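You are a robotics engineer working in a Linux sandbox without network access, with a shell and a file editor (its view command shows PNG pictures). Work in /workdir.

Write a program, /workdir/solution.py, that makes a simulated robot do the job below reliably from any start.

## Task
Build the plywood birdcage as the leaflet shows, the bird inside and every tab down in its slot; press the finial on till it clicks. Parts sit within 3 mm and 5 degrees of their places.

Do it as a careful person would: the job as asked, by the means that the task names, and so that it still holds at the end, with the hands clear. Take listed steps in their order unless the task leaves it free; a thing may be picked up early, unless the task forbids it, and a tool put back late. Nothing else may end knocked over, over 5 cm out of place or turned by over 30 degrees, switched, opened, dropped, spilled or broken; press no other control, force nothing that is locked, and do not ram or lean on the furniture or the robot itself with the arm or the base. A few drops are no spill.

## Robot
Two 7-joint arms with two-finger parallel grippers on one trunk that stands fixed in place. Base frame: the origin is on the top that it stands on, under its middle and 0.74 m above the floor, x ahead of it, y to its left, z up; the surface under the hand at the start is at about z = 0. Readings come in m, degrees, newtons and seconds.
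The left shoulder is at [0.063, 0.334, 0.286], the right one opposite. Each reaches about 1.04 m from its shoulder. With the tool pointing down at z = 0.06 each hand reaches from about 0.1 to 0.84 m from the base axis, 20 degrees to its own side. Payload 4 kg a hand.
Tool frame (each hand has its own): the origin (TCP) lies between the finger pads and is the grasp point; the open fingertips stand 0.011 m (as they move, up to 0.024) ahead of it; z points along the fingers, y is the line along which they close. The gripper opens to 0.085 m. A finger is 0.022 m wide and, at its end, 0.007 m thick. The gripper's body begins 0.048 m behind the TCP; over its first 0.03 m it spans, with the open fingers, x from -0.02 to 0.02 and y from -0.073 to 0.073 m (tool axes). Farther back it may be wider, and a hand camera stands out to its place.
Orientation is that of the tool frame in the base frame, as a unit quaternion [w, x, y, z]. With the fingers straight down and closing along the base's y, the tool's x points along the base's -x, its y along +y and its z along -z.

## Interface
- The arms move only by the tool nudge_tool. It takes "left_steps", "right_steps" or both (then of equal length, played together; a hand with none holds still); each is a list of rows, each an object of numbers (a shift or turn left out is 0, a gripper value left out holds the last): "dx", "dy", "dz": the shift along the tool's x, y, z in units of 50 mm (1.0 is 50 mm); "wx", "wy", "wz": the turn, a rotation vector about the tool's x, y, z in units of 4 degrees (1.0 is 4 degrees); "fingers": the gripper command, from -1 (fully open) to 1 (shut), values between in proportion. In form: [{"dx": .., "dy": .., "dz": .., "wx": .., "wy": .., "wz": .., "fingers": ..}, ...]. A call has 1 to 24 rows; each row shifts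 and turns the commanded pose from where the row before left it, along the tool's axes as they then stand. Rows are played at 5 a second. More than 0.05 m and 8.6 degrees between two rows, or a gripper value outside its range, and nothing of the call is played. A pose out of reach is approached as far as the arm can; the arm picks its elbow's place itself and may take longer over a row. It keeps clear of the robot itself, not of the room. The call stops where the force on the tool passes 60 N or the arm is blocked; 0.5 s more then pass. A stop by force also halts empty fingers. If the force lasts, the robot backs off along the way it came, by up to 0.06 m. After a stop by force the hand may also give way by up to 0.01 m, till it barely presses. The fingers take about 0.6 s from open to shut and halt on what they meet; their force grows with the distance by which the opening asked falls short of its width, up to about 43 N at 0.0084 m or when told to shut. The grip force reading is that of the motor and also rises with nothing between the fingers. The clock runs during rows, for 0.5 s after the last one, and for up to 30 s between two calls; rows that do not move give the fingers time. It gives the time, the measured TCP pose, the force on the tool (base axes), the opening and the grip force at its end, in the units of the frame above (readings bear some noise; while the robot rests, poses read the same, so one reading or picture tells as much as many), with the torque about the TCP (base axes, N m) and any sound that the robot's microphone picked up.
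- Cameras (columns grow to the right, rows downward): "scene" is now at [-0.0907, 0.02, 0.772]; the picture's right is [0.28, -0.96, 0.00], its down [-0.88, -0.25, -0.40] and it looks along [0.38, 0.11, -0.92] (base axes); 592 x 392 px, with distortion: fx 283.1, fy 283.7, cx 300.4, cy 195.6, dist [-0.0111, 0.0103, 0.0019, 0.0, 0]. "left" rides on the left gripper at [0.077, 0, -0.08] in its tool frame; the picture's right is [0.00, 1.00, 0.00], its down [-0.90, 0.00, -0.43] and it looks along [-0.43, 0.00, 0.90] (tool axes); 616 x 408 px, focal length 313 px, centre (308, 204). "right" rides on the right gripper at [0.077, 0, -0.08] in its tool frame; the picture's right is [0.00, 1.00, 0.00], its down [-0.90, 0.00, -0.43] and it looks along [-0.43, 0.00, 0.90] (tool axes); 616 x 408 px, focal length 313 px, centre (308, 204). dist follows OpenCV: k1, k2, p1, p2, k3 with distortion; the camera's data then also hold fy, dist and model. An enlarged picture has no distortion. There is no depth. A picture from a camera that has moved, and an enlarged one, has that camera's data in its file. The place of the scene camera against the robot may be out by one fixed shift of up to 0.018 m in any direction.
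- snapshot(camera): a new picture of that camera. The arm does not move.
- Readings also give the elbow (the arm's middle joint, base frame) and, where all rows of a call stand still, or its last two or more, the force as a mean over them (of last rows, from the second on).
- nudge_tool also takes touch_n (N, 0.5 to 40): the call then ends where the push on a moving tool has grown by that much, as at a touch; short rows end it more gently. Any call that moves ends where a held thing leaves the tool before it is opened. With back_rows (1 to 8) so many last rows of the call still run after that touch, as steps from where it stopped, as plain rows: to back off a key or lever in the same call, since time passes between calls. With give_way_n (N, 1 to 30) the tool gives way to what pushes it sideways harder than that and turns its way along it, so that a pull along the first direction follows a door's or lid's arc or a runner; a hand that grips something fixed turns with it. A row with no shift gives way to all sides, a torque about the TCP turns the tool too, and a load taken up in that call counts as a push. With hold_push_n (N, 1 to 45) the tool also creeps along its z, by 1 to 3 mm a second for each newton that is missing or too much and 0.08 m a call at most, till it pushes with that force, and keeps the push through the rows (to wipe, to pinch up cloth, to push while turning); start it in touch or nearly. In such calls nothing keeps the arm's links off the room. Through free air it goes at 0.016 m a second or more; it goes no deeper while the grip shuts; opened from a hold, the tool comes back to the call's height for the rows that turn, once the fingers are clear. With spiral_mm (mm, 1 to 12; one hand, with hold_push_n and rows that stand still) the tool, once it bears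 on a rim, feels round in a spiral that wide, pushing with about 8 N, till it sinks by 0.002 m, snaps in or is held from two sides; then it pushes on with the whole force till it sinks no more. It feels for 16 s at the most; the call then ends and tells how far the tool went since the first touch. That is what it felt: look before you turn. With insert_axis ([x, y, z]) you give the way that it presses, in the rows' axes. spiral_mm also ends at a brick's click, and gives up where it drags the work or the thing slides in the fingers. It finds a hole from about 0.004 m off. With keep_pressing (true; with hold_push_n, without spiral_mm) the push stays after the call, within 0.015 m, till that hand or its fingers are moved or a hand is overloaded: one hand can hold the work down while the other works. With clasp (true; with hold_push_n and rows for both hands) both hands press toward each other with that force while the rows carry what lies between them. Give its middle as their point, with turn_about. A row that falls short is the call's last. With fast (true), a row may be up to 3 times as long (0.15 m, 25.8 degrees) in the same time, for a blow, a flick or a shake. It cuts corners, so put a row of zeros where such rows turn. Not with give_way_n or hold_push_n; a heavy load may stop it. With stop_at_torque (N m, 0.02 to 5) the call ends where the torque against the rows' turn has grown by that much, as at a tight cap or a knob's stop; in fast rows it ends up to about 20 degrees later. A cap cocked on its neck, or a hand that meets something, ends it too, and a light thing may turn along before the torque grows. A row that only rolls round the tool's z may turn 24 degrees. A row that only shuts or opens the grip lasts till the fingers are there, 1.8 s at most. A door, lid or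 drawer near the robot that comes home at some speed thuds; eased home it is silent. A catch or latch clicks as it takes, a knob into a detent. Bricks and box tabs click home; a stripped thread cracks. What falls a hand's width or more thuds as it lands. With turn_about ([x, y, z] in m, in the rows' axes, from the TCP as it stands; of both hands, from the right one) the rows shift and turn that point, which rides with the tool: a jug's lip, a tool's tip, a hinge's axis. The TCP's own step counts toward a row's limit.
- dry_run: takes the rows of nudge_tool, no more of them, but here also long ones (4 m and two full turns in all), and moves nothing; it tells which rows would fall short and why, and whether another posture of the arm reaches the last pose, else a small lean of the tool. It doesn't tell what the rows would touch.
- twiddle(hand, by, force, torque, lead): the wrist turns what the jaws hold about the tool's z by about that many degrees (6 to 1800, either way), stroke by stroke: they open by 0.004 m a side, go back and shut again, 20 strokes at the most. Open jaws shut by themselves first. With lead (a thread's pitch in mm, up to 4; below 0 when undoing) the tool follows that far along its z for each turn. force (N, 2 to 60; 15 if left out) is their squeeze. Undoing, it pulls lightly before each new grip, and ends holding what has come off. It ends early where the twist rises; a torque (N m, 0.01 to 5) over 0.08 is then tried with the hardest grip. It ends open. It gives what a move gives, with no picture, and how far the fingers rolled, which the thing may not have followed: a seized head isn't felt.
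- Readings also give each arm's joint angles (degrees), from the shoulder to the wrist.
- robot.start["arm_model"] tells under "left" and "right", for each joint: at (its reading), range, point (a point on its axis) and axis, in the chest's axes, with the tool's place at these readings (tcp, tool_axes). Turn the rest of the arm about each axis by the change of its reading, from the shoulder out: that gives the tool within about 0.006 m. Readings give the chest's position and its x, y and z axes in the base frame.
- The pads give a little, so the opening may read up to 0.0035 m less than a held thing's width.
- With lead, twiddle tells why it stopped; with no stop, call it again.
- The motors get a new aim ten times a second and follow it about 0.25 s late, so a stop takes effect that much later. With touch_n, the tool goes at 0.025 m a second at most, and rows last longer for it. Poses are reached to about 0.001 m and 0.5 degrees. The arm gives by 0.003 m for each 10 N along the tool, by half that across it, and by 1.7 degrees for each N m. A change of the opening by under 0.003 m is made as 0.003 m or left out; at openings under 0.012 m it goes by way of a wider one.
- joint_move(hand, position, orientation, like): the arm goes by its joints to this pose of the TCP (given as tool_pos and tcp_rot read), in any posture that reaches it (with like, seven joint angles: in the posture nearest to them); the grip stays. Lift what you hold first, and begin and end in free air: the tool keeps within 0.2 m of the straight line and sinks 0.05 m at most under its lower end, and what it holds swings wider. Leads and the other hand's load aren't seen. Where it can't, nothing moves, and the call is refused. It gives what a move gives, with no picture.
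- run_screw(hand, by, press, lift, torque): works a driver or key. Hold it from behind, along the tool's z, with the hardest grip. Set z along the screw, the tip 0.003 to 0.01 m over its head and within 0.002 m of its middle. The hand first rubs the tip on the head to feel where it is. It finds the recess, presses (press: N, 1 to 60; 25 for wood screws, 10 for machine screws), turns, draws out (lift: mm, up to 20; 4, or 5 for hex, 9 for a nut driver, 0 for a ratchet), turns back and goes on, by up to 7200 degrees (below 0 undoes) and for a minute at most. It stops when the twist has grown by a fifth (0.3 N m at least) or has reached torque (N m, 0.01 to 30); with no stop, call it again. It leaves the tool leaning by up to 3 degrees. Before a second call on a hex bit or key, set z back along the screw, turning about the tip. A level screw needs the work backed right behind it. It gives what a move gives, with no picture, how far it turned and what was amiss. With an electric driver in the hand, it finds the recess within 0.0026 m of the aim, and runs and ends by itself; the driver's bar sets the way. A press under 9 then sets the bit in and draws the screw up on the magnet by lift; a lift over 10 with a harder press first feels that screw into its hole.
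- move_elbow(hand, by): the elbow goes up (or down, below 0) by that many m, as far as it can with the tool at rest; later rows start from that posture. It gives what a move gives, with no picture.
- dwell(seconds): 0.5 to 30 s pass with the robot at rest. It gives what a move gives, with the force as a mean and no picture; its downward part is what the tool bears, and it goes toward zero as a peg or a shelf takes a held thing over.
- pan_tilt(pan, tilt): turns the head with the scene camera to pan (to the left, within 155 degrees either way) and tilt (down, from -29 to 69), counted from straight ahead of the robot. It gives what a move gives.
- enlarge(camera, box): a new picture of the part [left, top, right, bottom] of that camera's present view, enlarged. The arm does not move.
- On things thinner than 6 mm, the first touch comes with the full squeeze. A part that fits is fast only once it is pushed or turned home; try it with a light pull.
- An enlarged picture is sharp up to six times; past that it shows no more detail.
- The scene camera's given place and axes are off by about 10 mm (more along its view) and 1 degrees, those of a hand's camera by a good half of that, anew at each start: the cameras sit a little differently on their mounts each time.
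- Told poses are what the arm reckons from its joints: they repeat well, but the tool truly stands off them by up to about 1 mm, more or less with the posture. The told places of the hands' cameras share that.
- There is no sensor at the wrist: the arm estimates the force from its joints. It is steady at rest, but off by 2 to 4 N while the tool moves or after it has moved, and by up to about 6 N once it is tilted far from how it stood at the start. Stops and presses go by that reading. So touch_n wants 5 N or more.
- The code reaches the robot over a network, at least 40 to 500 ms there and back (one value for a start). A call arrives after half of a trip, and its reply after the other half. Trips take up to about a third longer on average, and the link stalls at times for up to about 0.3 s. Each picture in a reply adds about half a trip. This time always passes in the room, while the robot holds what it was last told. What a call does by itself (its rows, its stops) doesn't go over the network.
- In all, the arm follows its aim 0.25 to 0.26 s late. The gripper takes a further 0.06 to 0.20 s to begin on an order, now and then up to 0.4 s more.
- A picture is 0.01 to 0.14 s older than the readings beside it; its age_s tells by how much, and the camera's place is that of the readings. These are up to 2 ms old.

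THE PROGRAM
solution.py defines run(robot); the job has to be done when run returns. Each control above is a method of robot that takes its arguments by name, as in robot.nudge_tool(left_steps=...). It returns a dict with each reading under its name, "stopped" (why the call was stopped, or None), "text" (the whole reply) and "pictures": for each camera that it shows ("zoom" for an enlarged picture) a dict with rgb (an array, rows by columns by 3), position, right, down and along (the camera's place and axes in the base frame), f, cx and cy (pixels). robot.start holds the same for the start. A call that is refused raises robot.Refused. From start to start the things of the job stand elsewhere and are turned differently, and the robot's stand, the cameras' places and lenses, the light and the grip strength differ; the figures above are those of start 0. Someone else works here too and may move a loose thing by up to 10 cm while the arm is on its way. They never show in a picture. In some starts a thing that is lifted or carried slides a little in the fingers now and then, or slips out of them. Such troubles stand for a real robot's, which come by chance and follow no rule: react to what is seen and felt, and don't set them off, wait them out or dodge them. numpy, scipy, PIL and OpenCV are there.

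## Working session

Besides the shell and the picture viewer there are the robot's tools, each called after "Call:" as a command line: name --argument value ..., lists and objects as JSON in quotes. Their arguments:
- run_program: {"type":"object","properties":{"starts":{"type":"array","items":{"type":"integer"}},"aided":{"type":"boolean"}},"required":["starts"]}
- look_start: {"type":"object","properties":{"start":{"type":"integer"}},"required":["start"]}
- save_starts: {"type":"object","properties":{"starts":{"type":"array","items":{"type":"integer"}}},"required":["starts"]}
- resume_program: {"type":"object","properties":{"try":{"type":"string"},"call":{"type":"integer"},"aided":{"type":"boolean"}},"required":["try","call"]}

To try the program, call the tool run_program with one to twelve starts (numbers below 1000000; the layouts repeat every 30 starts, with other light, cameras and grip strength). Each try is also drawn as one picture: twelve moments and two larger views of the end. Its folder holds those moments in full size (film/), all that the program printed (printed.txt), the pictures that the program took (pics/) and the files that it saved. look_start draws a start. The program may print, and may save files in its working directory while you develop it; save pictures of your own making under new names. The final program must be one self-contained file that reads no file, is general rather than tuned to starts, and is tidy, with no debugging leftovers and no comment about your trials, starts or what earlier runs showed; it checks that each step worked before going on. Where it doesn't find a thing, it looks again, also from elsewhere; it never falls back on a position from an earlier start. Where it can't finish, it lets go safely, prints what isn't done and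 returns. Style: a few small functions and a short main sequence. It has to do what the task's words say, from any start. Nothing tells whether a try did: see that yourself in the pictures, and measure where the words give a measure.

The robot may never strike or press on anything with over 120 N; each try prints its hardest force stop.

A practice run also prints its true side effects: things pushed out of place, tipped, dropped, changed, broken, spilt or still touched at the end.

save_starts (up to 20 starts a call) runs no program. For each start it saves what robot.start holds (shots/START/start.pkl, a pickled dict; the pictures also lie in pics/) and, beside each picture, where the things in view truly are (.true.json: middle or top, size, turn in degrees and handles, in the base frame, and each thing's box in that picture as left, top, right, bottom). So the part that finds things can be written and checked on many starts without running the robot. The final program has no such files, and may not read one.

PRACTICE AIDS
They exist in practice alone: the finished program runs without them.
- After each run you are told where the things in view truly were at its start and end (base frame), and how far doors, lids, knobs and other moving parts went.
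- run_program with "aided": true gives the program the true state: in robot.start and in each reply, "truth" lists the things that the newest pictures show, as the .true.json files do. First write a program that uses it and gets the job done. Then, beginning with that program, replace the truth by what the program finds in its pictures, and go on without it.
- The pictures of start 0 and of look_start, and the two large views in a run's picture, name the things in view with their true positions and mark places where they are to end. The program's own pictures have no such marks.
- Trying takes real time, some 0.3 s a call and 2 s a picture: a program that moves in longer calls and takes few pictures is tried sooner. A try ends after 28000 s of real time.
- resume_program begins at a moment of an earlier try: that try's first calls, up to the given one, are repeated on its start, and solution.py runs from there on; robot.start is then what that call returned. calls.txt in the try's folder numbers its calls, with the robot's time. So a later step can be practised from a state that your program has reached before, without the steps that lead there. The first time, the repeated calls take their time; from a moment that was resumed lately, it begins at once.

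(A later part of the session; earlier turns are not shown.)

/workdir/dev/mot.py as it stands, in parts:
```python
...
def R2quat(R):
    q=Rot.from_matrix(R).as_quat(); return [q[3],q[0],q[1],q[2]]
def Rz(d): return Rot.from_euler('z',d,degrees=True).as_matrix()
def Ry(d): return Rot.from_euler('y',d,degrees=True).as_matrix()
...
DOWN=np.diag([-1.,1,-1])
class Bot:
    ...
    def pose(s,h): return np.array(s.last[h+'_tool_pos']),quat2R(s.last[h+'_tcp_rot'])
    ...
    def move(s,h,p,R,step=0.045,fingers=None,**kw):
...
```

View /workdir/pics/a.png

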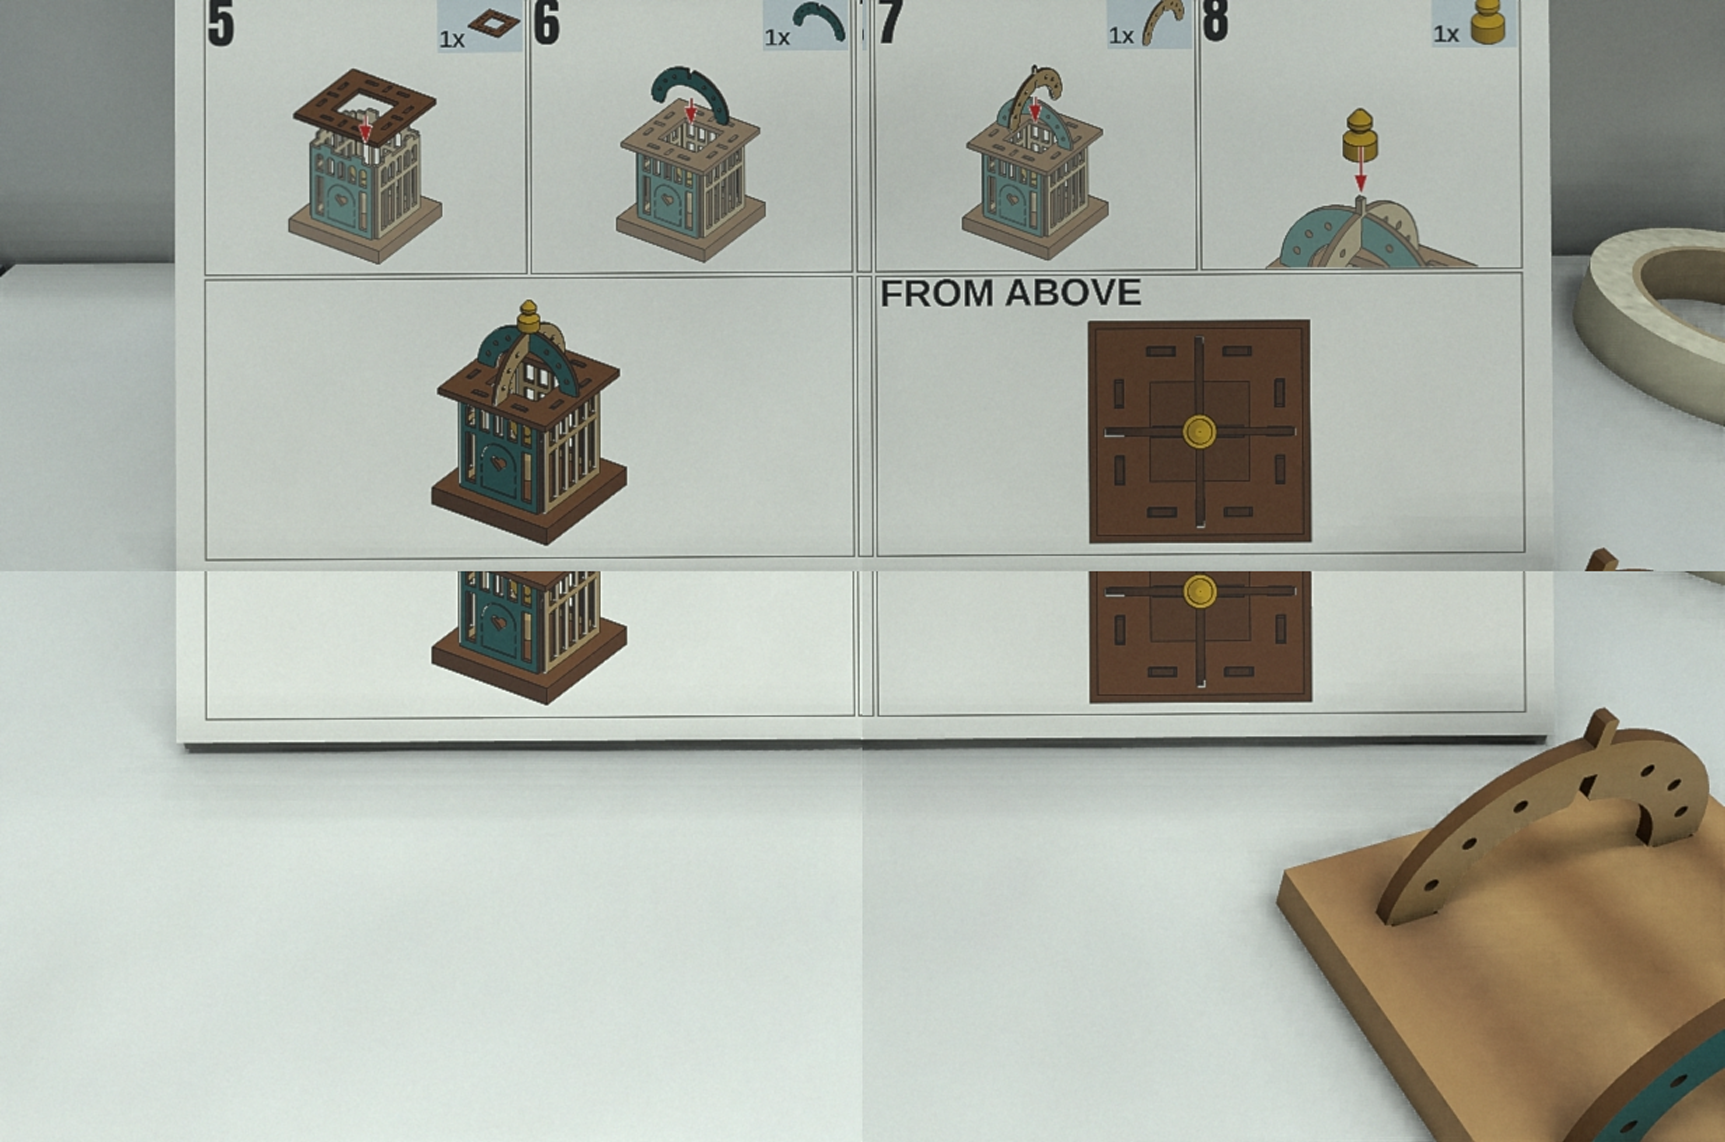

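View /workdir/pics/b.png

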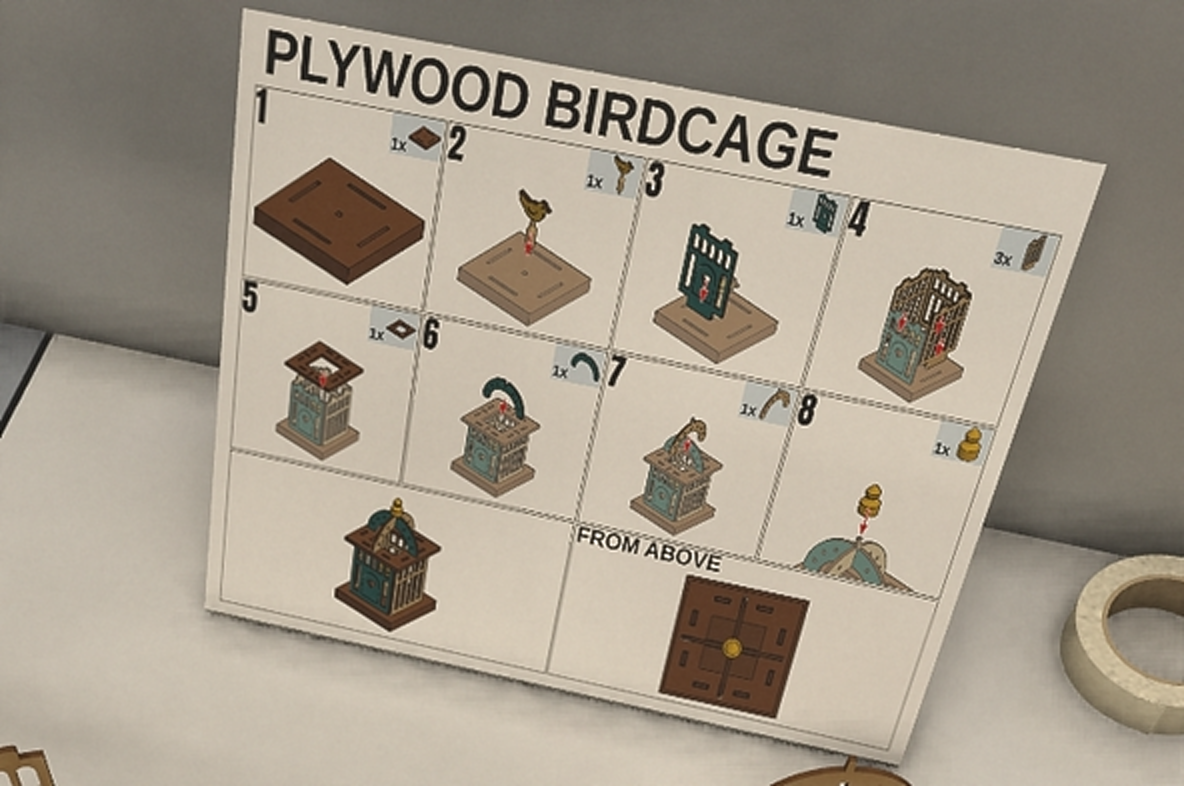

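```bash
cd /workdir; cat >> dev/mot.py <<'E'
CAMP=np.array([0.077,0,-0.08]); CAMR=np.array([[0,1,0],[-0.9029,0,-0.43],[-0.43,0,0.9029]]).T  # cols: right, down, along
def campose(target,dist,az,el,flip=False):
    """tool pose for camera looking at target from dist, heading az, looking el degrees below horizontal"""
    R=Rz(az)@Ry(-(90-25.47-el))@DOWN
    if flip: R=R@Rot.from_rotvec(CAMR[:,2]*np.pi).as_matrix()
    c=np.array(target)-dist*(R@CAMR[:,2])
    return c-R@CAMP,R
def proj(pic,P):
    d=np.atleast_2d(P)-pic['position']
    z=d@pic['along']
    return np.stack([pic['cx']+pic['f']*(d@pic['right'])/z,pic['cy']+pic['f']*(d@pic['down'])/z],-1)
def save(name,pic):
    cv2.imwrite(name+'.png',pic['rgb'][...,::-1]); pickle.dump(pic,open(name+'.pkl','wb'))
def zoomat(b,h,P,rad,name):
    pic=b.r.snapshot(camera=h)['pictures'][h]
    save(name+'_w',pic)
    u,v=proj(pic,P)[0]; d=(np.array(P)-pic['position'])@pic['along']; r=pic['f']*rad/d
    box=[max(0,u-r*1.5),max(0,v-r),min(616,u+r*1.5),min(408,v+r)]
    r=b.r.enlarge(camera=h,box=[int(x) for x in box]); save(name,r['pictures']['zoom'])
E
cat > dev/ex1.py <<'E'
def run(robot):
    b=Bot(robot)
    T={t['name']:t for t in robot.start['truth']}
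    print(robot.start['truth'])
    b.move('right',[0.35,-0.35,0.35],DOWN)
    b.move('left',[0.40,0.117,0.36],Ry(-35)@DOWN)
    for i,y in enumerate([0.27,0.17,0.07,-0.035]):
        zoomat(b,'left',[0.675,y,0.19],0.05,f'lf{i}')
    # plinth
    P=T['cage plinth']['centre']
    p,R=campose([P[0],P[1],0.018],0.25,0,80); b.move('left',p,R); zoomat(b,'left',[P[0],P[1],0.018],0.075,'plinth')
    p,R=campose([P[0],P[1],0.018],0.25,0,55); b.move('left',p,R); zoomat(b,'left',[P[0],P[1],0.018],0.075,'plinth2')
    # door
    P=T['cage door']['centre']
    b.move('left',[0.3,0.2,0.3],DOWN)
    p,R=campose(P,0.28,27+180,45); b.move('left',[0.3,0.33,0.3],Rz(100)@DOWN)
    P=T['cage side']['centre']
    b.move('left',p+[0,0,0.05],R);b.move('left',p,R); zoomat(b,'left',[0.341,0.37,0.06],0.07,'side')
    p,R=campose([0.341,0.37,0.06],0.28,27+180,35); b.move('left',p,R); zoomat(b,'left',[0.341,0.37,0.06],0.07,'side2')
    b.move('left',[0.35,0.4,0.3],Rz(100)@DOWN)
    P=T['cage door']['centre']
    p,R=campose(P,0.30,27,55); b.move('left',p+[0,0,0.05],R); b.move('left',p,R); zoomat(b,'left',P,0.07,'door')
    b.move('left',[0.35,0.4,0.35],DOWN)
    P=T['roof frame']['centre']
    p,R=campose(P,0.25,16,80); b.move('right',p+[0,0,0.1],R);b.move('right',p,R); zoomat(b,'right',P,0.075,'roof')
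    p,R=campose(P,0.25,16,50); b.move('right',p,R); zoomat(b,'right',P,0.075,'roof2')
    P=T['yellow bird']['centre']
    p,R=campose(P,0.22,16,35); b.move('right',p,R); zoomat(b,'right',P,0.04,'bird')
    zoomat(b,'right',T['slotted arch']['centre'],0.05,'arch')
    p,R=campose(P,0.22,16,85); b.move('right',p,R); zoomat(b,'right',P,0.04,'bird2')
    zoomat(b,'right',T['slotted arch']['centre'],0.05,'arch2')
    P=T['yellow finial']['centre']
    p,R=campose(P,0.2,25,80); b.move('right',p+[0,0,0.1],R); b.move('right',p,R); zoomat(b,'right',P,0.025,'fin')
    p,R=campose(P,0.2,25,45); b.move('right',p,R); zoomat(b,'right',P,0.025,'fin2')
    p,R=campose(P,0.2,115,45); b.move('right',p,R); zoomat(b,'right',P,0.025,'fin3')
E
cat dev/mot.py dev/ex1.py > solution.py
```

```text
(no output)
```

Call:
run_program --starts '[0]' --aided true

```text
start 0: the program ran to its end; ended at 48 s after 58 calls; force stops 0; side effects: none; picture: runs/005_start0/film.png
truly, at the start (base frame, m): cage plinth middle [0.333, 0.126, 0.009], turned -162.0 degrees; cage door middle [0.18, 0.29, 0.06], turned -63.0 degrees; cage side middle [0.234, 0.316, 0.06], turned -63.0 degrees; cage side middle [0.287, 0.343, 0.06], turned -63.0 degrees; cage side middle [0.341, 0.37, 0.06], turned -63.0 degrees; yellow bird middle [0.377, -0.066, 0.04], turned -74.0 degrees; roof frame middle [0.298, -0.116, 0.025], turned -74.0 degrees; slotted arch middle [0.437, -0.076, 0.035], turned -74.0 degrees; spiked arch middle [0.495, -0.059, 0.04], turned -74.0 degrees; yellow finial middle [0.223, 0.053, 0.008], turned 25.0 degrees; parts board middle [0.377, -0.093, 0.011], turned -74.0 degrees; slotted stand middle [0.261, 0.33, 0.009], turned -63.0 degrees; birdcage leaflet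 middle [0.647, 0.117, 0.133], turned -90.0 degrees; dark arm middle [0.388, -0.268, 0.008], turned 0.0 degrees; button tin middle [0.383, 0.7, 0.008], turned -110.0 degrees; tape dispenser middle [0.678, 0.63, 0.036], turned -76.0 degrees
truly, at the end (base frame, m): cage plinth middle [0.333, 0.126, 0.009], turned -162.0 degrees; cage door middle [0.18, 0.29, 0.06], turned -63.0 degrees; cage side middle [0.234, 0.316, 0.06], turned -63.0 degrees; cage side middle [0.287, 0.343, 0.06], turned -63.0 degrees; cage side middle [0.341, 0.37, 0.06], turned -63.0 degrees; roof frame middle [0.298, -0.116, 0.025], turned -74.0 degrees; spiked arch middle [0.495, -0.059, 0.04], turned -74.0 degrees; yellow finial middle [0.223, 0.053, 0.008], turned 25.0 degrees; parts board middle [0.377, -0.093, 0.011], turned -74.0 degrees; slotted stand middle [0.261, 0.33, 0.009], turned -63.0 degrees; dark arm middle [0.388, -0.268, 0.008], turned 0.0 degrees; pale arm middle [0.388, -0.333, 0.008], turned 0.0 degrees; birdcage leaflet middle [0.647, 0.117, 0.133], turned -90.0 degrees; cross foot middle [0.368, -0.398, 0.01], turned 0.0 degrees
, 49.1, 82.7, 106.5, -45.4, 88.4, -159.4] []
left err mm [-0.19 -0.7  -0.66] deg [-0.59 -0.45  0.18] F [-1.1, 0.3, -1.9] J [101.2, 75.5, 127.3, 133.6, -59.9, 97.5, -139.4] []
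left err mm [0.3 0.1 0.3] deg [0.23 0.11 0.  ] F [-2.3, 0.6, -2.3] J [91.5, 51.3, 129.5, 112.6, -37.8, 102.5, -138.3] []
left err mm [ -0.8 -17.9   0. ] deg [  0.25  -0.06 -14.62] F [-0.4, 1.1, -1.3] J [54.7, 64.0, 145.1, 116.5, -35.6, 117.3, -175.3] []
left err mm [ 31.48 -22.7   40.34] deg [ -12.91  -19.38 -119.96] F [0.0, 1.3, -2.2] J [54.5, 64.2, 145.1, 116.7, -35.6, 117.3, -175.5] []
left err mm [ 29.88 -21.9   90.54] deg [ -12.71  -19.23 -119.5 ] F [-0.9, 0.5, -1.9] J [54.4, 64.1, 145.3, 116.8, -35.4, 117.2, -175.7] []
left err mm [-152.84 -112.01  108.83] deg [ -19.15  -29.32 -117.21] F [-1.7, -0.9, -1.4] J [54.2, 64.2, 145.3, 117.0, -35.4, 117.2, -175.8] []
left err mm [-41.5 -65.2  -3.1] deg [  0.24   0.1  -10.81] F [-1.6, -0.4, -1.7] J [49.0, 64.4, 143.6, 115.9, -37.2, 117.3, -175.3] []
left err mm [133.95  54.03   4.97] deg [-5.56  3.21 41.31] F [0.3, 0.4, -0.7] J [68.1, 59.9, 153.2, 124.3, -27.2, 108.0, -160.8] []
left err mm [118.25  48.03  48.27] deg [-4.86  3.01 36.11] F [-0.6, 1.0, 0.1] J [82.4, 54.9, 152.2, 126.9, -25.2, 99.8, -168.6] []
left err mm [-0.3  1.   0.9] deg [-0.11  0.23  0.11] F [-0.2, 0.4, -0.9] J [73.8, 19.2, 113.6, 101.5, -17.5, 86.8, -138.0] []
right err mm [-0.01  0.29 -0.88] deg [-0.04 -0.03 -0.09] F [-0.6, -1.3, -0.9] J [70.0, 18.7, 45.4, 97.8, -15.3, 84.8, 175.1] []
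right err mm [ 0.49 -0.41  0.32] deg [ 0.04  0.09 -0.22] F [1.2, 0.1, -0.1] J [56.8, 24.1, 28.5, 107.7, -16.0, 67.1, 175.2] []
right err mm [0.02 0.22 0.79] deg [ 0.02 -0.09  0.34] F [0.5, -1.3, -0.7] J [84.0, 0.3, 24.6, 141.7, 20.6, 28.8, 119.7] []
right err mm [-0.07 -0.26 -0.15] deg [ 0.16  0.19 -0.02] F [0.7, -1.8, 0.3] J [108.9, 19.9, 58.0, 144.4, 47.2, 2.1, 92.9] []
right err mm [-0.33 -0.29  0.8 ] deg [ 0.12 -0.08  0.11] F [0.4, -0.4, -0.3] J [28.0, 40.0, -10.2, 81.5, -0.7, 78.0, 159.5] []
right err mm [ 0.05  0.93 -1.14] deg [-0.58 -0.18 -0.32] F [0.0, -0.3, -0.2] J [50.2, 32.2, -14.5, 85.2, -1.6, 76.0, 141.8] []
right err mm [-0.05 -0.27 -0.84] deg [0.04 0.08 0.29] F [-0.1, -0.3, -0.3] J [50.2, 39.6, -13.9, 93.1, -0.6, 60.6, 143.6] []
right err mm [0.66 0.59 0.22] deg [0.24 0.12 0.02] F [0.8, -2.1, -0.4] J [98.3, 24.9, 18.5, 127.8, 26.3, 19.4, 98.7] []
right err mm [0.91 0.16 0.42] deg [ 0.13  0.07 -0.22] F [-0.8, -2.3, -0.5] J [-0.2, 62.4, -85.0, 123.3, 70.3, 51.7, 175.7] []
```

```bash
cd /workdir; cat > dev/mont.py <<'E'
import cv2,numpy as np,sys
def mont(files,out,cols=2,scale=1.0,rot=False):
    ims=[]
    for f in files:
        im=cv2.imread(f) if isinstance(f,str) else f
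        if im is None: im=np.zeros((408,616,3),np.uint8)
        if rot: im=im[::-1,::-1].copy()
        c=np.zeros((408,616,3),np.uint8); 
        if im.shape[0]>408 or im.shape[1]>616:
            k=min(408/im.shape[0],616/im.shape[1]); im=cv2.resize(im,None,fx=k,fy=k,interpolation=cv2.INTER_AREA)
        c[:im.shape[0],:im.shape[1]]=im[:408,:616]
        if isinstance(f,str): cv2.putText(c,f.split('/')[-1],(3,14),0,0.5,(0,0,255),1)
        ims.append(c)
    while len(ims)%cols: ims.append(np.zeros_like(ims[0]))
    m=np.vstack([np.hstack(ims[i:i+cols]) for i in range(0,len(ims),cols)])
    cv2.imwrite(out,cv2.resize(m,None,fx=scale,fy=scale,interpolation=cv2.INTER_CUBIC if scale>1 else cv2.INTER_AREA))
if __name__=='__main__':
    a=sys.argv[1:]
    mont(a[4:],a[0],int(a[1]),float(a[2]),a[3]=='1')
E
cd runs/005_start0; head -c 1200 printed.txt; python3 ../../dev/mont.py ../../pics/a.png 2 1.2 1 lf0.png lf1.png lf2.png lf3.png;  python3 ../../dev/mont.py ../../pics/b.png 3 1 1 plinth.png plinth2.png door.png roof.png roof2.png bird.png arch.png bird2.png arch2.png fin.png fin2.png fin3.png
```

```text
[{'name': 'cage plinth', 'centre': [0.333, 0.126, 0.009], 'size': [0.116, 0.116, 0.018], 'yaw': -162.0, 'tilt': 0, 'foot_top_z': [0.0, 0.018]}, {'name': 'cage door', 'centre': [0.18, 0.29, 0.06], 'size': [0.078, 0.004, 0.11], 'yaw': -63.0, 'tilt': 0, 'foot_top_z': [0.005, 0.115]}, {'name': 'cage side', 'centre': [0.234, 0.316, 0.06], 'size': [0.078, 0.004, 0.11], 'yaw': -63.0, 'tilt': 0, 'foot_top_z': [0.005, 0.115]}, {'name': 'cage side', 'centre': [0.287, 0.343, 0.06], 'size': [0.078, 0.004, 0.11], 'yaw': -63.0, 'tilt': 0, 'foot_top_z': [0.005, 0.115]}, {'name': 'cage side', 'centre': [0.341, 0.37, 0.06], 'size': [0.078, 0.004, 0.11], 'yaw': -63.0, 'tilt': 0, 'foot_top_z':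 [0.005, 0.115]}, {'name': 'yellow bird', 'centre': [0.377, -0.066, 0.04], 'size': [0.048, 0.012, 0.069], 'yaw': -74.0, 'tilt': 0, 'foot_top_z': [0.005, 0.074]}, {'name': 'roof frame', 'centre': [0.298, -0.116, 0.025], 'size': [0.108, 0.108, 0.006], 'yaw': -74.0, 'tilt': 0, 'foot_top_z': [0.022, 0.028]}, {'name': 'slotted arch', 'centre': [0.437, -0.076, 0.035], 'size': [0.1, 0.004, 0.053], 'yaw': -74.0, 'tilt': 0, 'foot_top_z': [0.009, 0.062]}, {'name': 'spiked arch', 'centre': [0.495, -0.059, 0.04], 'size': [0
```

View /workdir/pics/a.png

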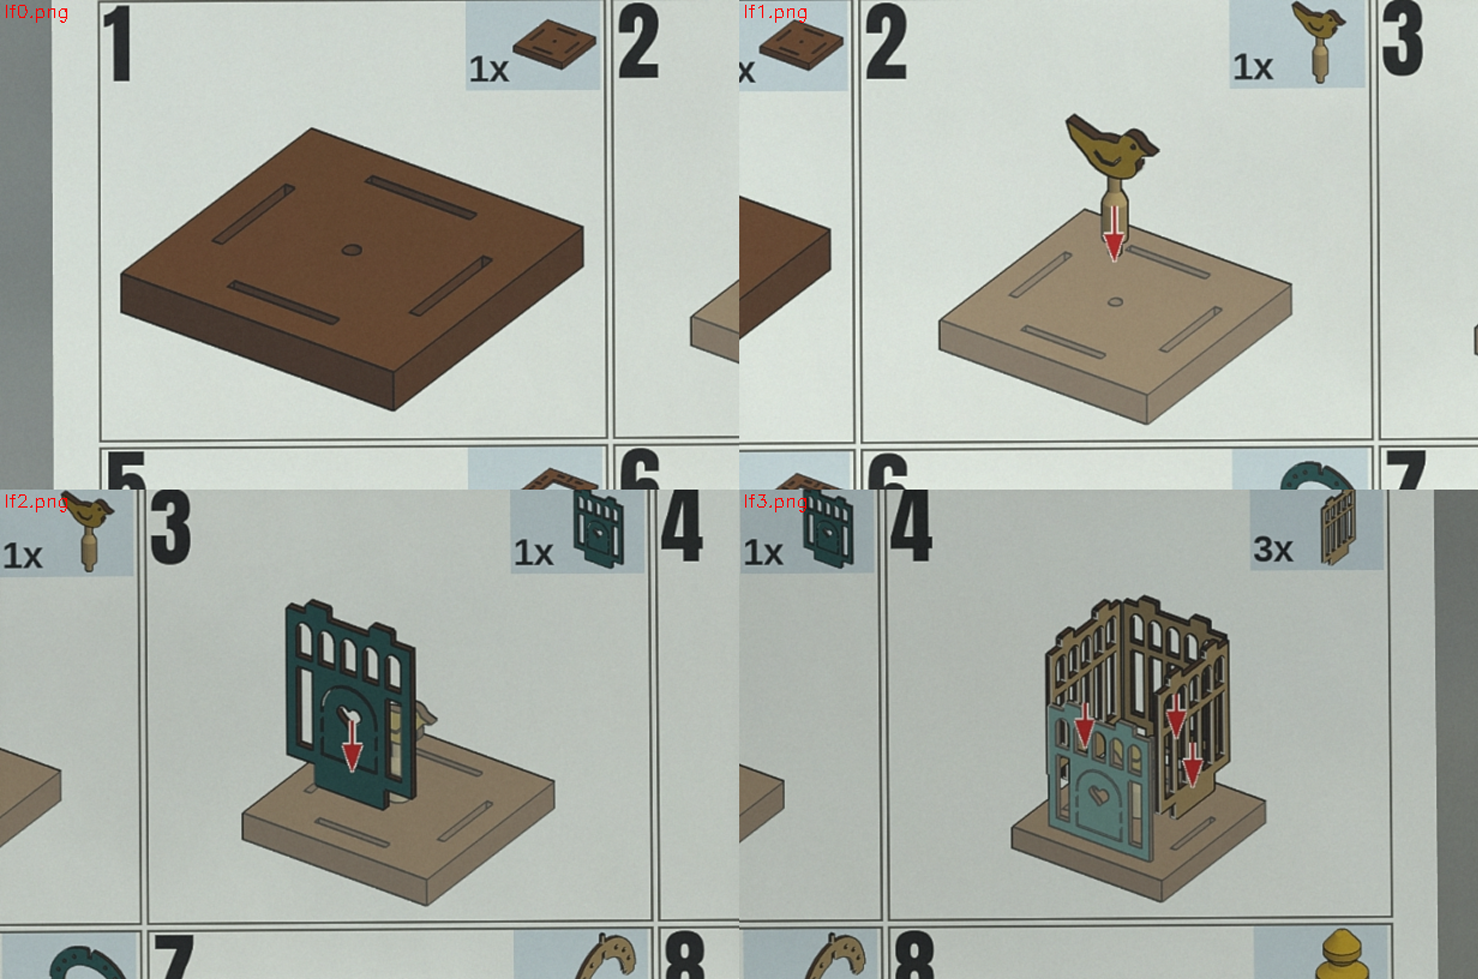

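View /workdir/pics/b.png

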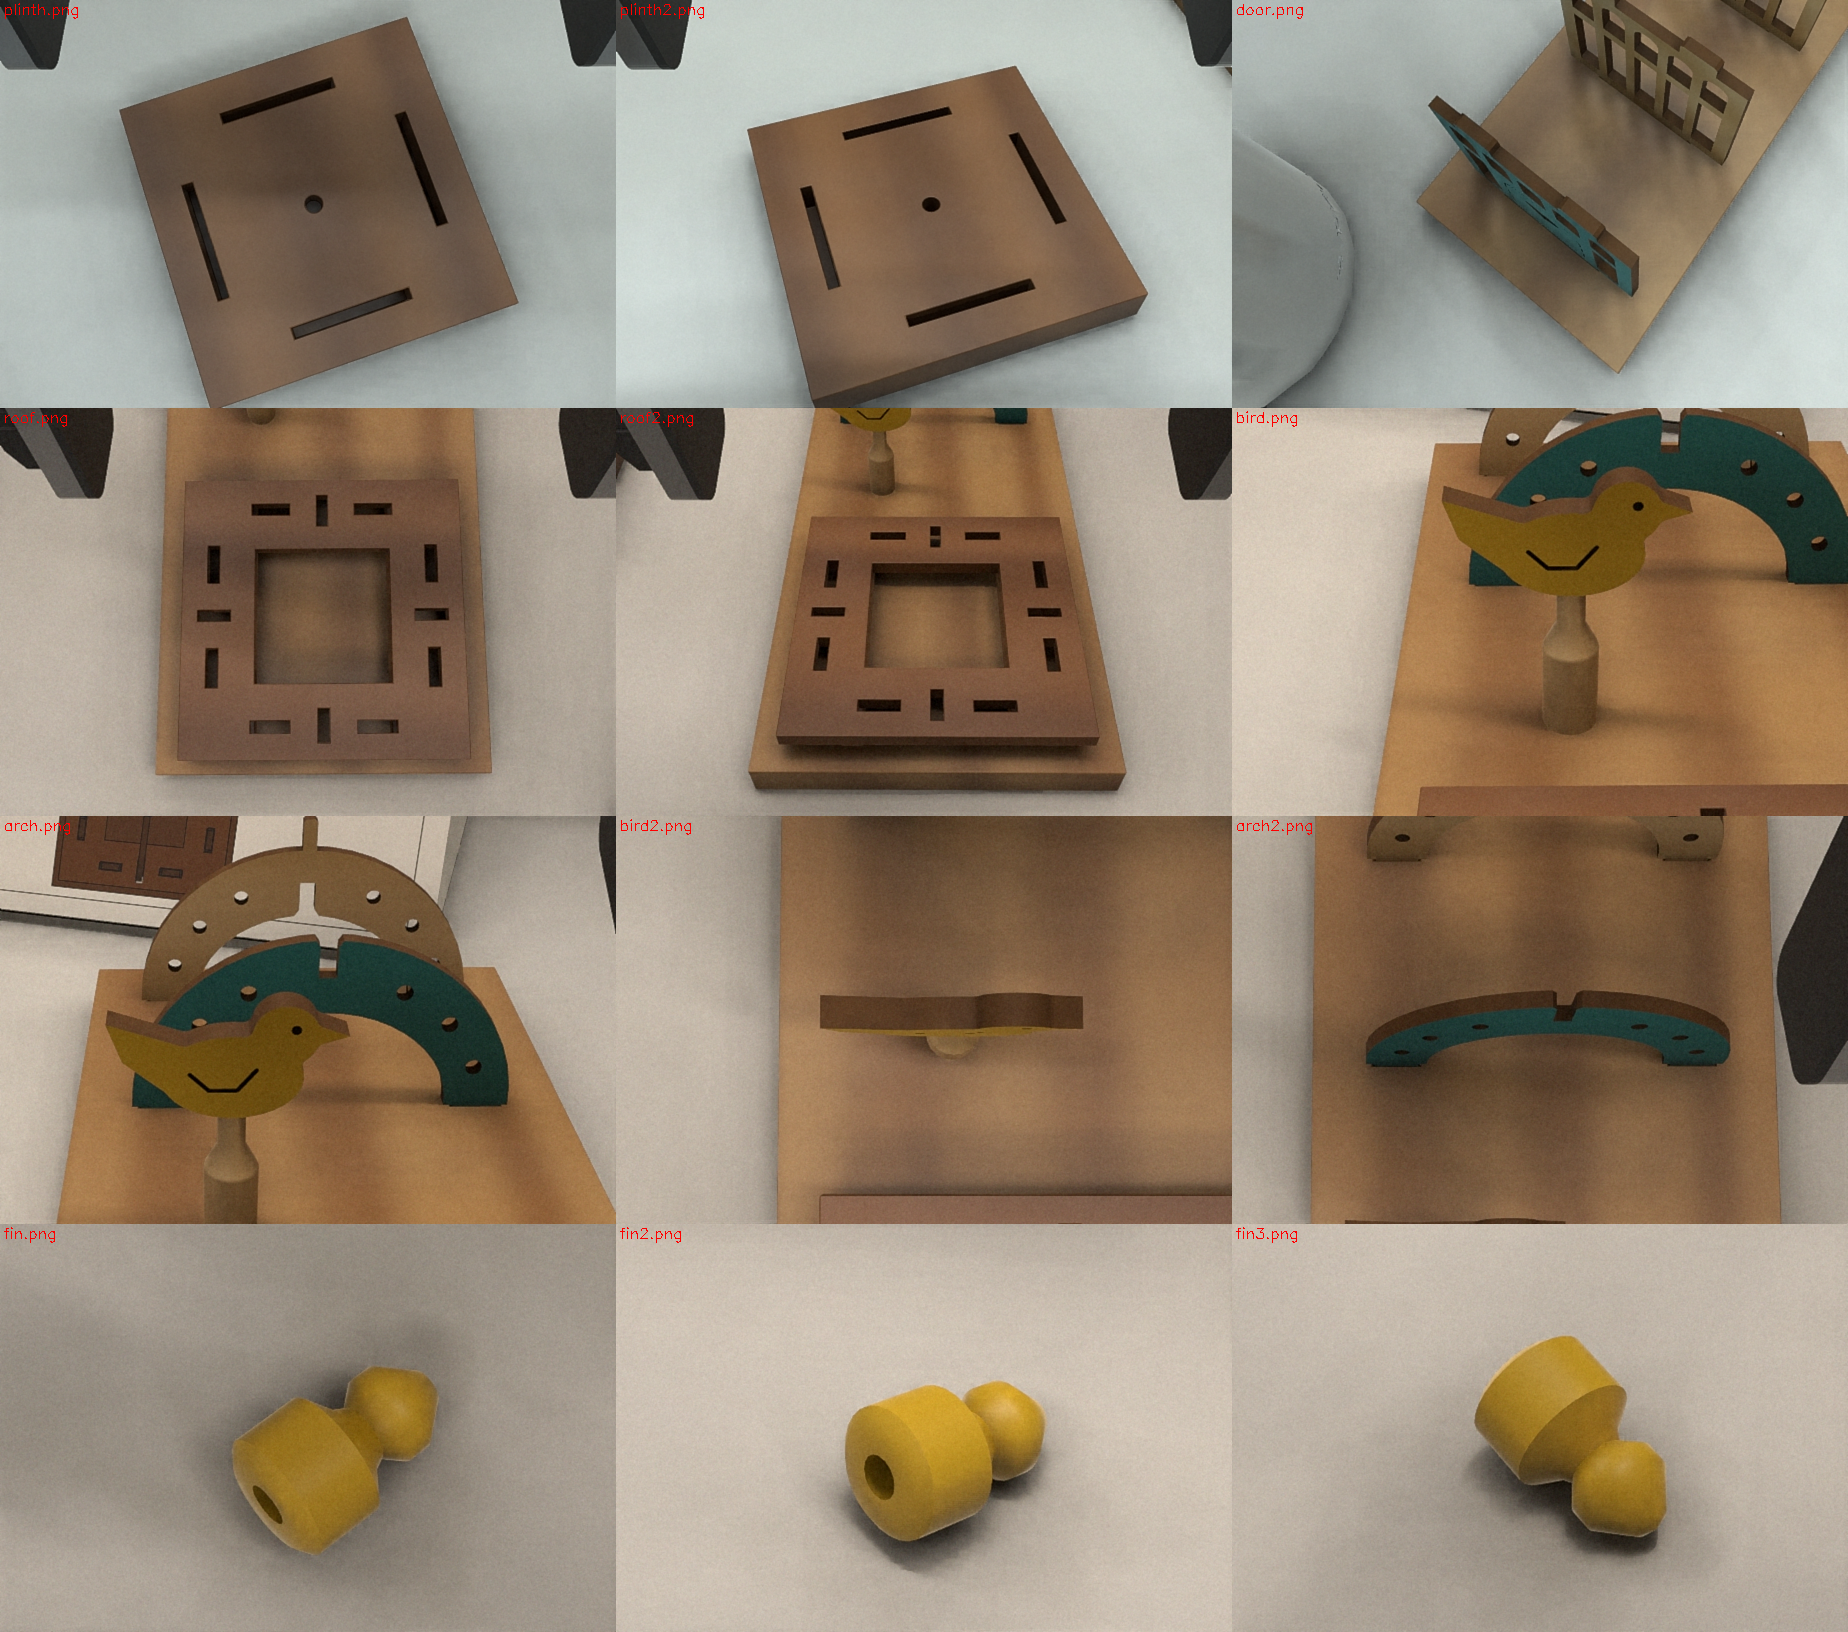

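```bash
cd /workdir; cat > dev/kin.py <<'E'
import numpy as np
from scipy.spatial.transform import Rotation as Rot
class Arm:
    def __init__(s,start,h):
        m=start['arm_model'][h]; c=np.array(start['chest position'])
        s.at=np.radians(m['at']); s.lim=np.radians(m['range']); s.pt=np.array(m['point'])+c
        s.ax=np.array(m['axis']); s.ax/=np.linalg.norm(s.ax,axis=1)[:,None]
        s.tcp=np.array(m['tcp'])+c; s.R=np.array(m['tool_axes']).T
    def fk(s,q):
        R=np.eye(3); t=np.zeros(3); P=[];A=[]
        Rs=Rot.from_rotvec(s.ax*(q-s.at)[:,None]).as_matrix()
        for i in range(7):
            P.append(R@s.pt[i]+t); A.append(R@s.ax[i])
            t=t+R@(s.pt[i]-Rs[i]@s.pt[i]); R=R@Rs[i]
        return R@s.tcp+t,R@s.R,np.array(P),np.array(A)
    def ik(s,p,R,q0,pref=None,it=60):
        q=np.array(q0,float)
        for k in range(it):
            x,X,P,A=s.fk(q)
            e=np.r_[p-x,0.3*Rot.from_matrix(R@X.T).as_rotvec()]
            J=np.vstack([np.cross(A,x-P).T,0.3*A.T])
            Ji=J.T@np.linalg.inv(J@J.T+1e-4*np.eye(6))
            z=np.zeros(7); z[2]=-0.5*q[2]
            if k>it-10: z*=0
            d=Ji@e+(np.eye(7)-Ji@J)@z
            q=np.clip(q+d*min(1,0.4/np.abs(d).max()),s.lim[:,0],s.lim[:,1])
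        return q,np.linalg.norm(e)
E
python3 - <<'E'
import sys; sys.path.insert(0,'dev')
from kin import *; from mot import *
st=pickle.load(open('shots/0/start.pkl','rb'))
np.set_printoptions(precision=4,suppress=True)
for h in('left','right'):
    a=Arm(st,h); x,X,P,A=a.fk(np.zeros(7)); print(h,x,X,P,A,sep='\n')
    for yaw in (0,90,180,-90):
        for p in ([0.3,0.05,0.15],):
            q,e=a.ik(np.array(p),Rz(yaw)@DOWN,np.radians([0,20,0,90,0,70,0])); print(yaw,np.degrees(q).round(),round(e,4))
import json
for s in range(30):
    T=json.load(open(f'shots/{s}/pics/000_scene.true.json'))['things']
    o=[]
    for t in T:
        if t['name'] in('cage door','cage side','roof frame','spiked arch','cage plinth','yellow finial'):
            c=np.array(t['centre'][:2]); o.append(f"{t['name'].split()[-1][:4]} {np.linalg.norm(c-[.063,.334]):.2f}/{np.linalg.norm(c-[.063,-.334]):.2f}")
    print(s,*o)
E
```

```text
left
[0.0601 0.3287 1.3306]
[[-1.      0.0002 -0.0001]
 [-0.0002 -1.      0.0001]
 [-0.0001  0.0001  1.    ]]
[[0.0602 0.33   0.1576]
 [0.0602 0.3354 0.2859]
 [0.0602 0.3418 0.4963]
 [0.0602 0.3353 0.7067]
 [0.0603 0.329  0.9151]
 [0.0602 0.3288 1.0211]
 [0.0602 0.3287 1.1886]]
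[[ 0.      0.     -1.    ]
 [ 0.      1.      0.    ]
 [-0.     -0.      1.    ]
 [-0.      1.     -0.    ]
 [-0.      0.      1.    ]
 [-0.0001  1.     -0.0001]
 [-0.0001  0.0001  1.    ]]
0 [ 49.  20.  -0. 115.  -0.  45. 131.] 0.0
90 [ 49.  20.  -0. 115.  -0.  45.  41.] 0.0
180 [ 49.  20.  -0. 115.  -0.  45. -49.] 0.0
-90 [  49.   20.    0.  115.   -0.   45. -139.] 0.0
right
[ 0.0601 -0.3288  1.3305]
[[-1.     -0.0002 -0.0001]
 [ 0.0002 -1.     -0.    ]
 [-0.0001 -0.      1.    ]]
[[ 0.0602 -0.33    0.1576]
 [ 0.0602 -0.3354  0.2859]
 [ 0.0602 -0.3418  0.4963]
 [ 0.0602 -0.3353  0.7067]
 [ 0.0602 -0.329   0.9151]
 [ 0.0602 -0.3288  1.021 ]
 [ 0.0602 -0.3287  1.1884]]
[[ 0.      0.      1.    ]
 [-0.      1.      0.    ]
 [ 0.      0.     -1.    ]
 [ 0.0001  1.      0.    ]
 [ 0.0001 -0.     -1.    ]
 [ 0.0001  1.      0.    ]
 [ 0.0001  0.     -1.    ]]
0 [ 58.  29.  -0. 100.  -0.  52. 122.] 0.0
90 [  58.   29.    0.  100.   -0.   52. -148.] 0.0
180 [ 58.  29.  -0. 100.  -0.  52. -58.] 0.0
-90 [ 58.  29.  -0. 100.  -0.  52.  32.] 0.0
0 plin 0.34/0.53 door 0.12/0.63 side 0.17/0.67 side 0.22/0.71 side 0.28/0.76 fram 0.51/0.32 arch 0.58/0.51 fini 0.32/0.42
1 plin 0.45/0.49 door 0.19/0.62 side 0.25/0.63 side 0.30/0.65 side 0.36/0.67 fram 0.56/0.21 arch 0.69/0.37 fini 0.46/0.31
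2 plin 0.31/0.46 door 0.19/0.65 side 0.25/0.67 side 0.31/0.68 side 0.37/0.70 fram 0.45/0.28 arch 0.55/0.43 fini 0.69/0.45
3 plin 0.38/0.40 door 0.12/0.61 side 0.17/0.60 side 0.23/0.60 side 0.29/0.61 fram 0.54/0.16 arch 0.60/0.32 fini 0.56/0.48
4 plin 0.40/0.49 door 0.24/0.62 side 0.28/0.66 side 0.33/0.71 side 0.38/0.76 fram 0.54/0.28 arch 0.63/0.46 fini 0.53/0.53
5 plin 0.36/0.47 door 0.15/0.57 side 0.19/0.60 side 0.24/0.63 side 0.29/0.67 fram 0.50/0.20 arch 0.54/0.38 fini 0.34/0.35
6 plin 0.36/0.49 door 0.11/0.62 side 0.17/0.63 side 0.23/0.64 side 0.29/0.66 fram 0.54/0.30 arch 0.67/0.47 fini 0.43/0.59
7 plin 0.37/0.55 door 0.16/0.63 side 0.22/0.65 side 0.28/0.68 side 0.33/0.71 fram 0.47/0.29 arch 0.63/0.40 fini 0.32/0.42
8 plin 0.35/0.48 door 0.13/0.58 side 0.17/0.59 side 0.23/0.60 side 0.28/0.62 fram 0.51/0.20 arch 0.51/0.38 fini 0.73/0.48
9 plin 0.36/0.40 door 0.14/0.63 side 0.20/0.62 side 0.26/0.61 side 0.32/0.61 fram 0.54/0.18 arch 0.59/0.35 fini 0.73/0.38
10 plin 0.33/0.40 door 0.22/0.60 side 0.28/0.61 side 0.34/0.62 side 0.40/0.63 fram 0.56/0.16 arch 0.59/0.35 fini 0.47/0.51
11 plin 0.41/0.44 door 0.23/0.54 side 0.28/0.56 side 0.33/0.59 side 0.39/0.62 fram 0.51/0.23 arch 0.61/0.39 fini 0.57/0.37
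12 plin 0.32/0.41 door 0.20/0.64 side 0.26/0.64 side 0.32/0.64 side 0.38/0.65 fram 0.55/0.28 arch 0.67/0.46 fini 0.69/0.32
13 plin 0.27/0.58 door 0.13/0.70 side 0.19/0.71 side 0.25/0.73 side 0.31/0.76 fram 0.39/0.38 arch 0.51/0.52 fini 0.60/0.33
14 plin 0.40/0.45 door 0.21/0.56 side 0.26/0.58 side 0.31/0.60 side 0.37/0.63 fram 0.54/0.24 arch 0.62/0.43 fini 0.70/0.33
15 plin 0.46/0.53 door 0.20/0.59 side 0.24/0.62 side 0.29/0.65 side 0.35/0.69 fram 0.49/0.28 arch 0.61/0.43 fini 0.35/0.50
16 plin 0.43/0.46 door 0.29/0.60 side 0.33/0.64 side 0.38/0.69 side 0.43/0.74 fram 0.56/0.23 arch 0.61/0.43 fini 0.53/0.51
17 plin 0.43/0.42 door 0.25/0.53 side 0.30/0.56 side 0.34/0.60 side 0.39/0.64 fram 0.58/0.27 arch 0.66/0.47 fini 0.74/0.35
18 plin 0.38/0.44 door 0.18/0.56 side 0.22/0.59 side 0.27/0.62 side 0.33/0.65 fram 0.53/0.24 arch 0.63/0.41 fini 0.65/0.27
19 plin 0.31/0.44 door 0.17/0.61 side 0.21/0.65 side 0.26/0.69 side 0.31/0.74 fram 0.48/0.27 arch 0.59/0.43 fini 0.63/0.30
20 plin 0.51/0.48 door 0.18/0.65 side 0.23/0.63 side 0.29/0.62 side 0.35/0.61 fram 0.55/0.19 arch 0.65/0.36 fini 0.75/0.46
21 plin 0.42/0.41 door 0.13/0.57 side 0.18/0.57 side 0.24/0.57 side 0.30/0.57 fram 0.55/0.24 arch 0.63/0.43 fini 0.69/0.28
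22 plin 0.33/0.41 door 0.24/0.59 side 0.29/0.62 side 0.34/0.66 side 0.39/0.71 fram 0.56/0.23 arch 0.61/0.43 fini 0.53/0.58
23 plin 0.26/0.48 door 0.19/0.66 side 0.25/0.67 side 0.31/0.68 side 0.37/0.70 fram 0.46/0.25 arch 0.49/0.42 fini 0.66/0.37
24 plin 0.44/0.45 door 0.22/0.54 side 0.27/0.56 side 0.33/0.58 side 0.38/0.61 fram 0.57/0.24 arch 0.65/0.43 fini 0.53/0.37
25 plin 0.34/0.40 door 0.15/0.57 side 0.20/0.58 side 0.26/0.59 side 0.32/0.60 fram 0.50/0.22 arch 0.60/0.37 fini 0.51/0.54
26 plin 0.32/0.43 door 0.23/0.58 side 0.29/0.61 side 0.34/0.63 side 0.40/0.67 fram 0.46/0.25 arch 0.55/0.38 fini 0.47/0.53
27 plin 0.40/0.40 door 0.14/0.60 side 0.19/0.61 side 0.25/0.62 side 0.31/0.63 fram 0.54/0.25 arch 0.64/0.43 fini 0.50/0.21
28 plin 0.31/0.42 door 0.23/0.59 side 0.27/0.63 side 0.32/0.68 side 0.37/0.73 fram 0.51/0.30 arch 0.62/0.47 fini 0.54/0.50
29 plin 0.42/0.44 door 0.17/0.58 side 0.23/0.58 side 0.29/0.60 side 0.34/0.61 fram 0.58/0.23 arch 0.67/0.42 fini 0.42/0.29
```

```bash
cd /workdir; cat > dev/mot2.py <<'E'
def goto(b,h,p,R):
    a=Arm(b.r.start,h); p=np.array(p,float)
    best=None
    for j7 in (-2,0,2):
        q,e=a.ik(p,R,[0.5,0.4,0,1.6,0,1.1,j7])
        if best is None or e+0.01*abs(q[2])<best[0]: best=(e+0.01*abs(q[2]),q,e)
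    t=b.last['clock']
    try:
        b.last=b.r.joint_move(hand=h,position=[float(x) for x in p],orientation=[float(x) for x in R2quat(R)],like=[float(x) for x in np.degrees(best[1])])
    except b.r.Refused as ex:
        print('REFUSED',h,p,np.degrees(best[1]).round(),best[2],ex); return False
    q,Q=b.pose(h)
    print(h,'jm dt %.1f'%(b.last['clock']-t),b.last['stopped'],'err',np.round((q-p)*1000,2),np.round(np.degrees(Rot.from_matrix(Q@R.T).as_rotvec()),2),'want',np.degrees(best[1]).round(),'J',b.last[h+'_joint angles'])
    return True
def zoom(b,h,P,rad,name,cam=None):
    """one enlarged picture around P with the nominal mount"""
    p,R=b.pose(h); C=R@CAMR
    pic=dict(position=p+R@CAMP,right=C[:,0],down=C[:,1],along=C[:,2],f=b.r.start['pictures'][h]['f'],cx=308,cy=204)
    u,v=proj(pic,P)[0]; d=(np.array(P)-pic['position'])@pic['along']; r=pic['f']*rad/d
    box=[max(0,u-r*1.5),max(0,v-r),min(616,u+r*1.5),min(408,v+r)]
    r=b.r.enlarge(camera=h,box=[int(x) for x in box]); z=r['pictures']['zoom']
    z['tool']=(p,R); z['J']=b.last[h+'_joint angles']; z['box']=box; z['hand']=h; save(name,z)
    return z
E
cat > dev/ex1.py <<'E'
def run(robot):
    b=Bot(robot)
    T={t['name']:t for t in robot.start['truth']}
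    P=np.array(T['cage plinth']['centre']); P[2]=0.018
    park={'left':([0.25,0.55,0.35],Rz(90)@DOWN),'right':([0.25,-0.55,0.35],Rz(-90)@DOWN)}
    goto(b,'left',*park['left'])
    for h,azs in(('right',(0,-60,-120,-180,-240)),('left',(0,60,120,180,240))):
        k=0
        for az in azs:
            for el,dist in((64.5,0.28),(88,0.24)):
                p,R=campose(P,dist,az,el)
                if goto(b,h,p,R):
                    zoom(b,h,P,0.085,f'cal_{h}{k}'); k+=1
        save('w_'+h,robot.snapshot(camera=h)['pictures'][h])
        goto(b,h,*park[h])
E
cat dev/mot.py dev/kin.py dev/mot2.py dev/ex1.py > solution.py
```

```text
(no output)
```

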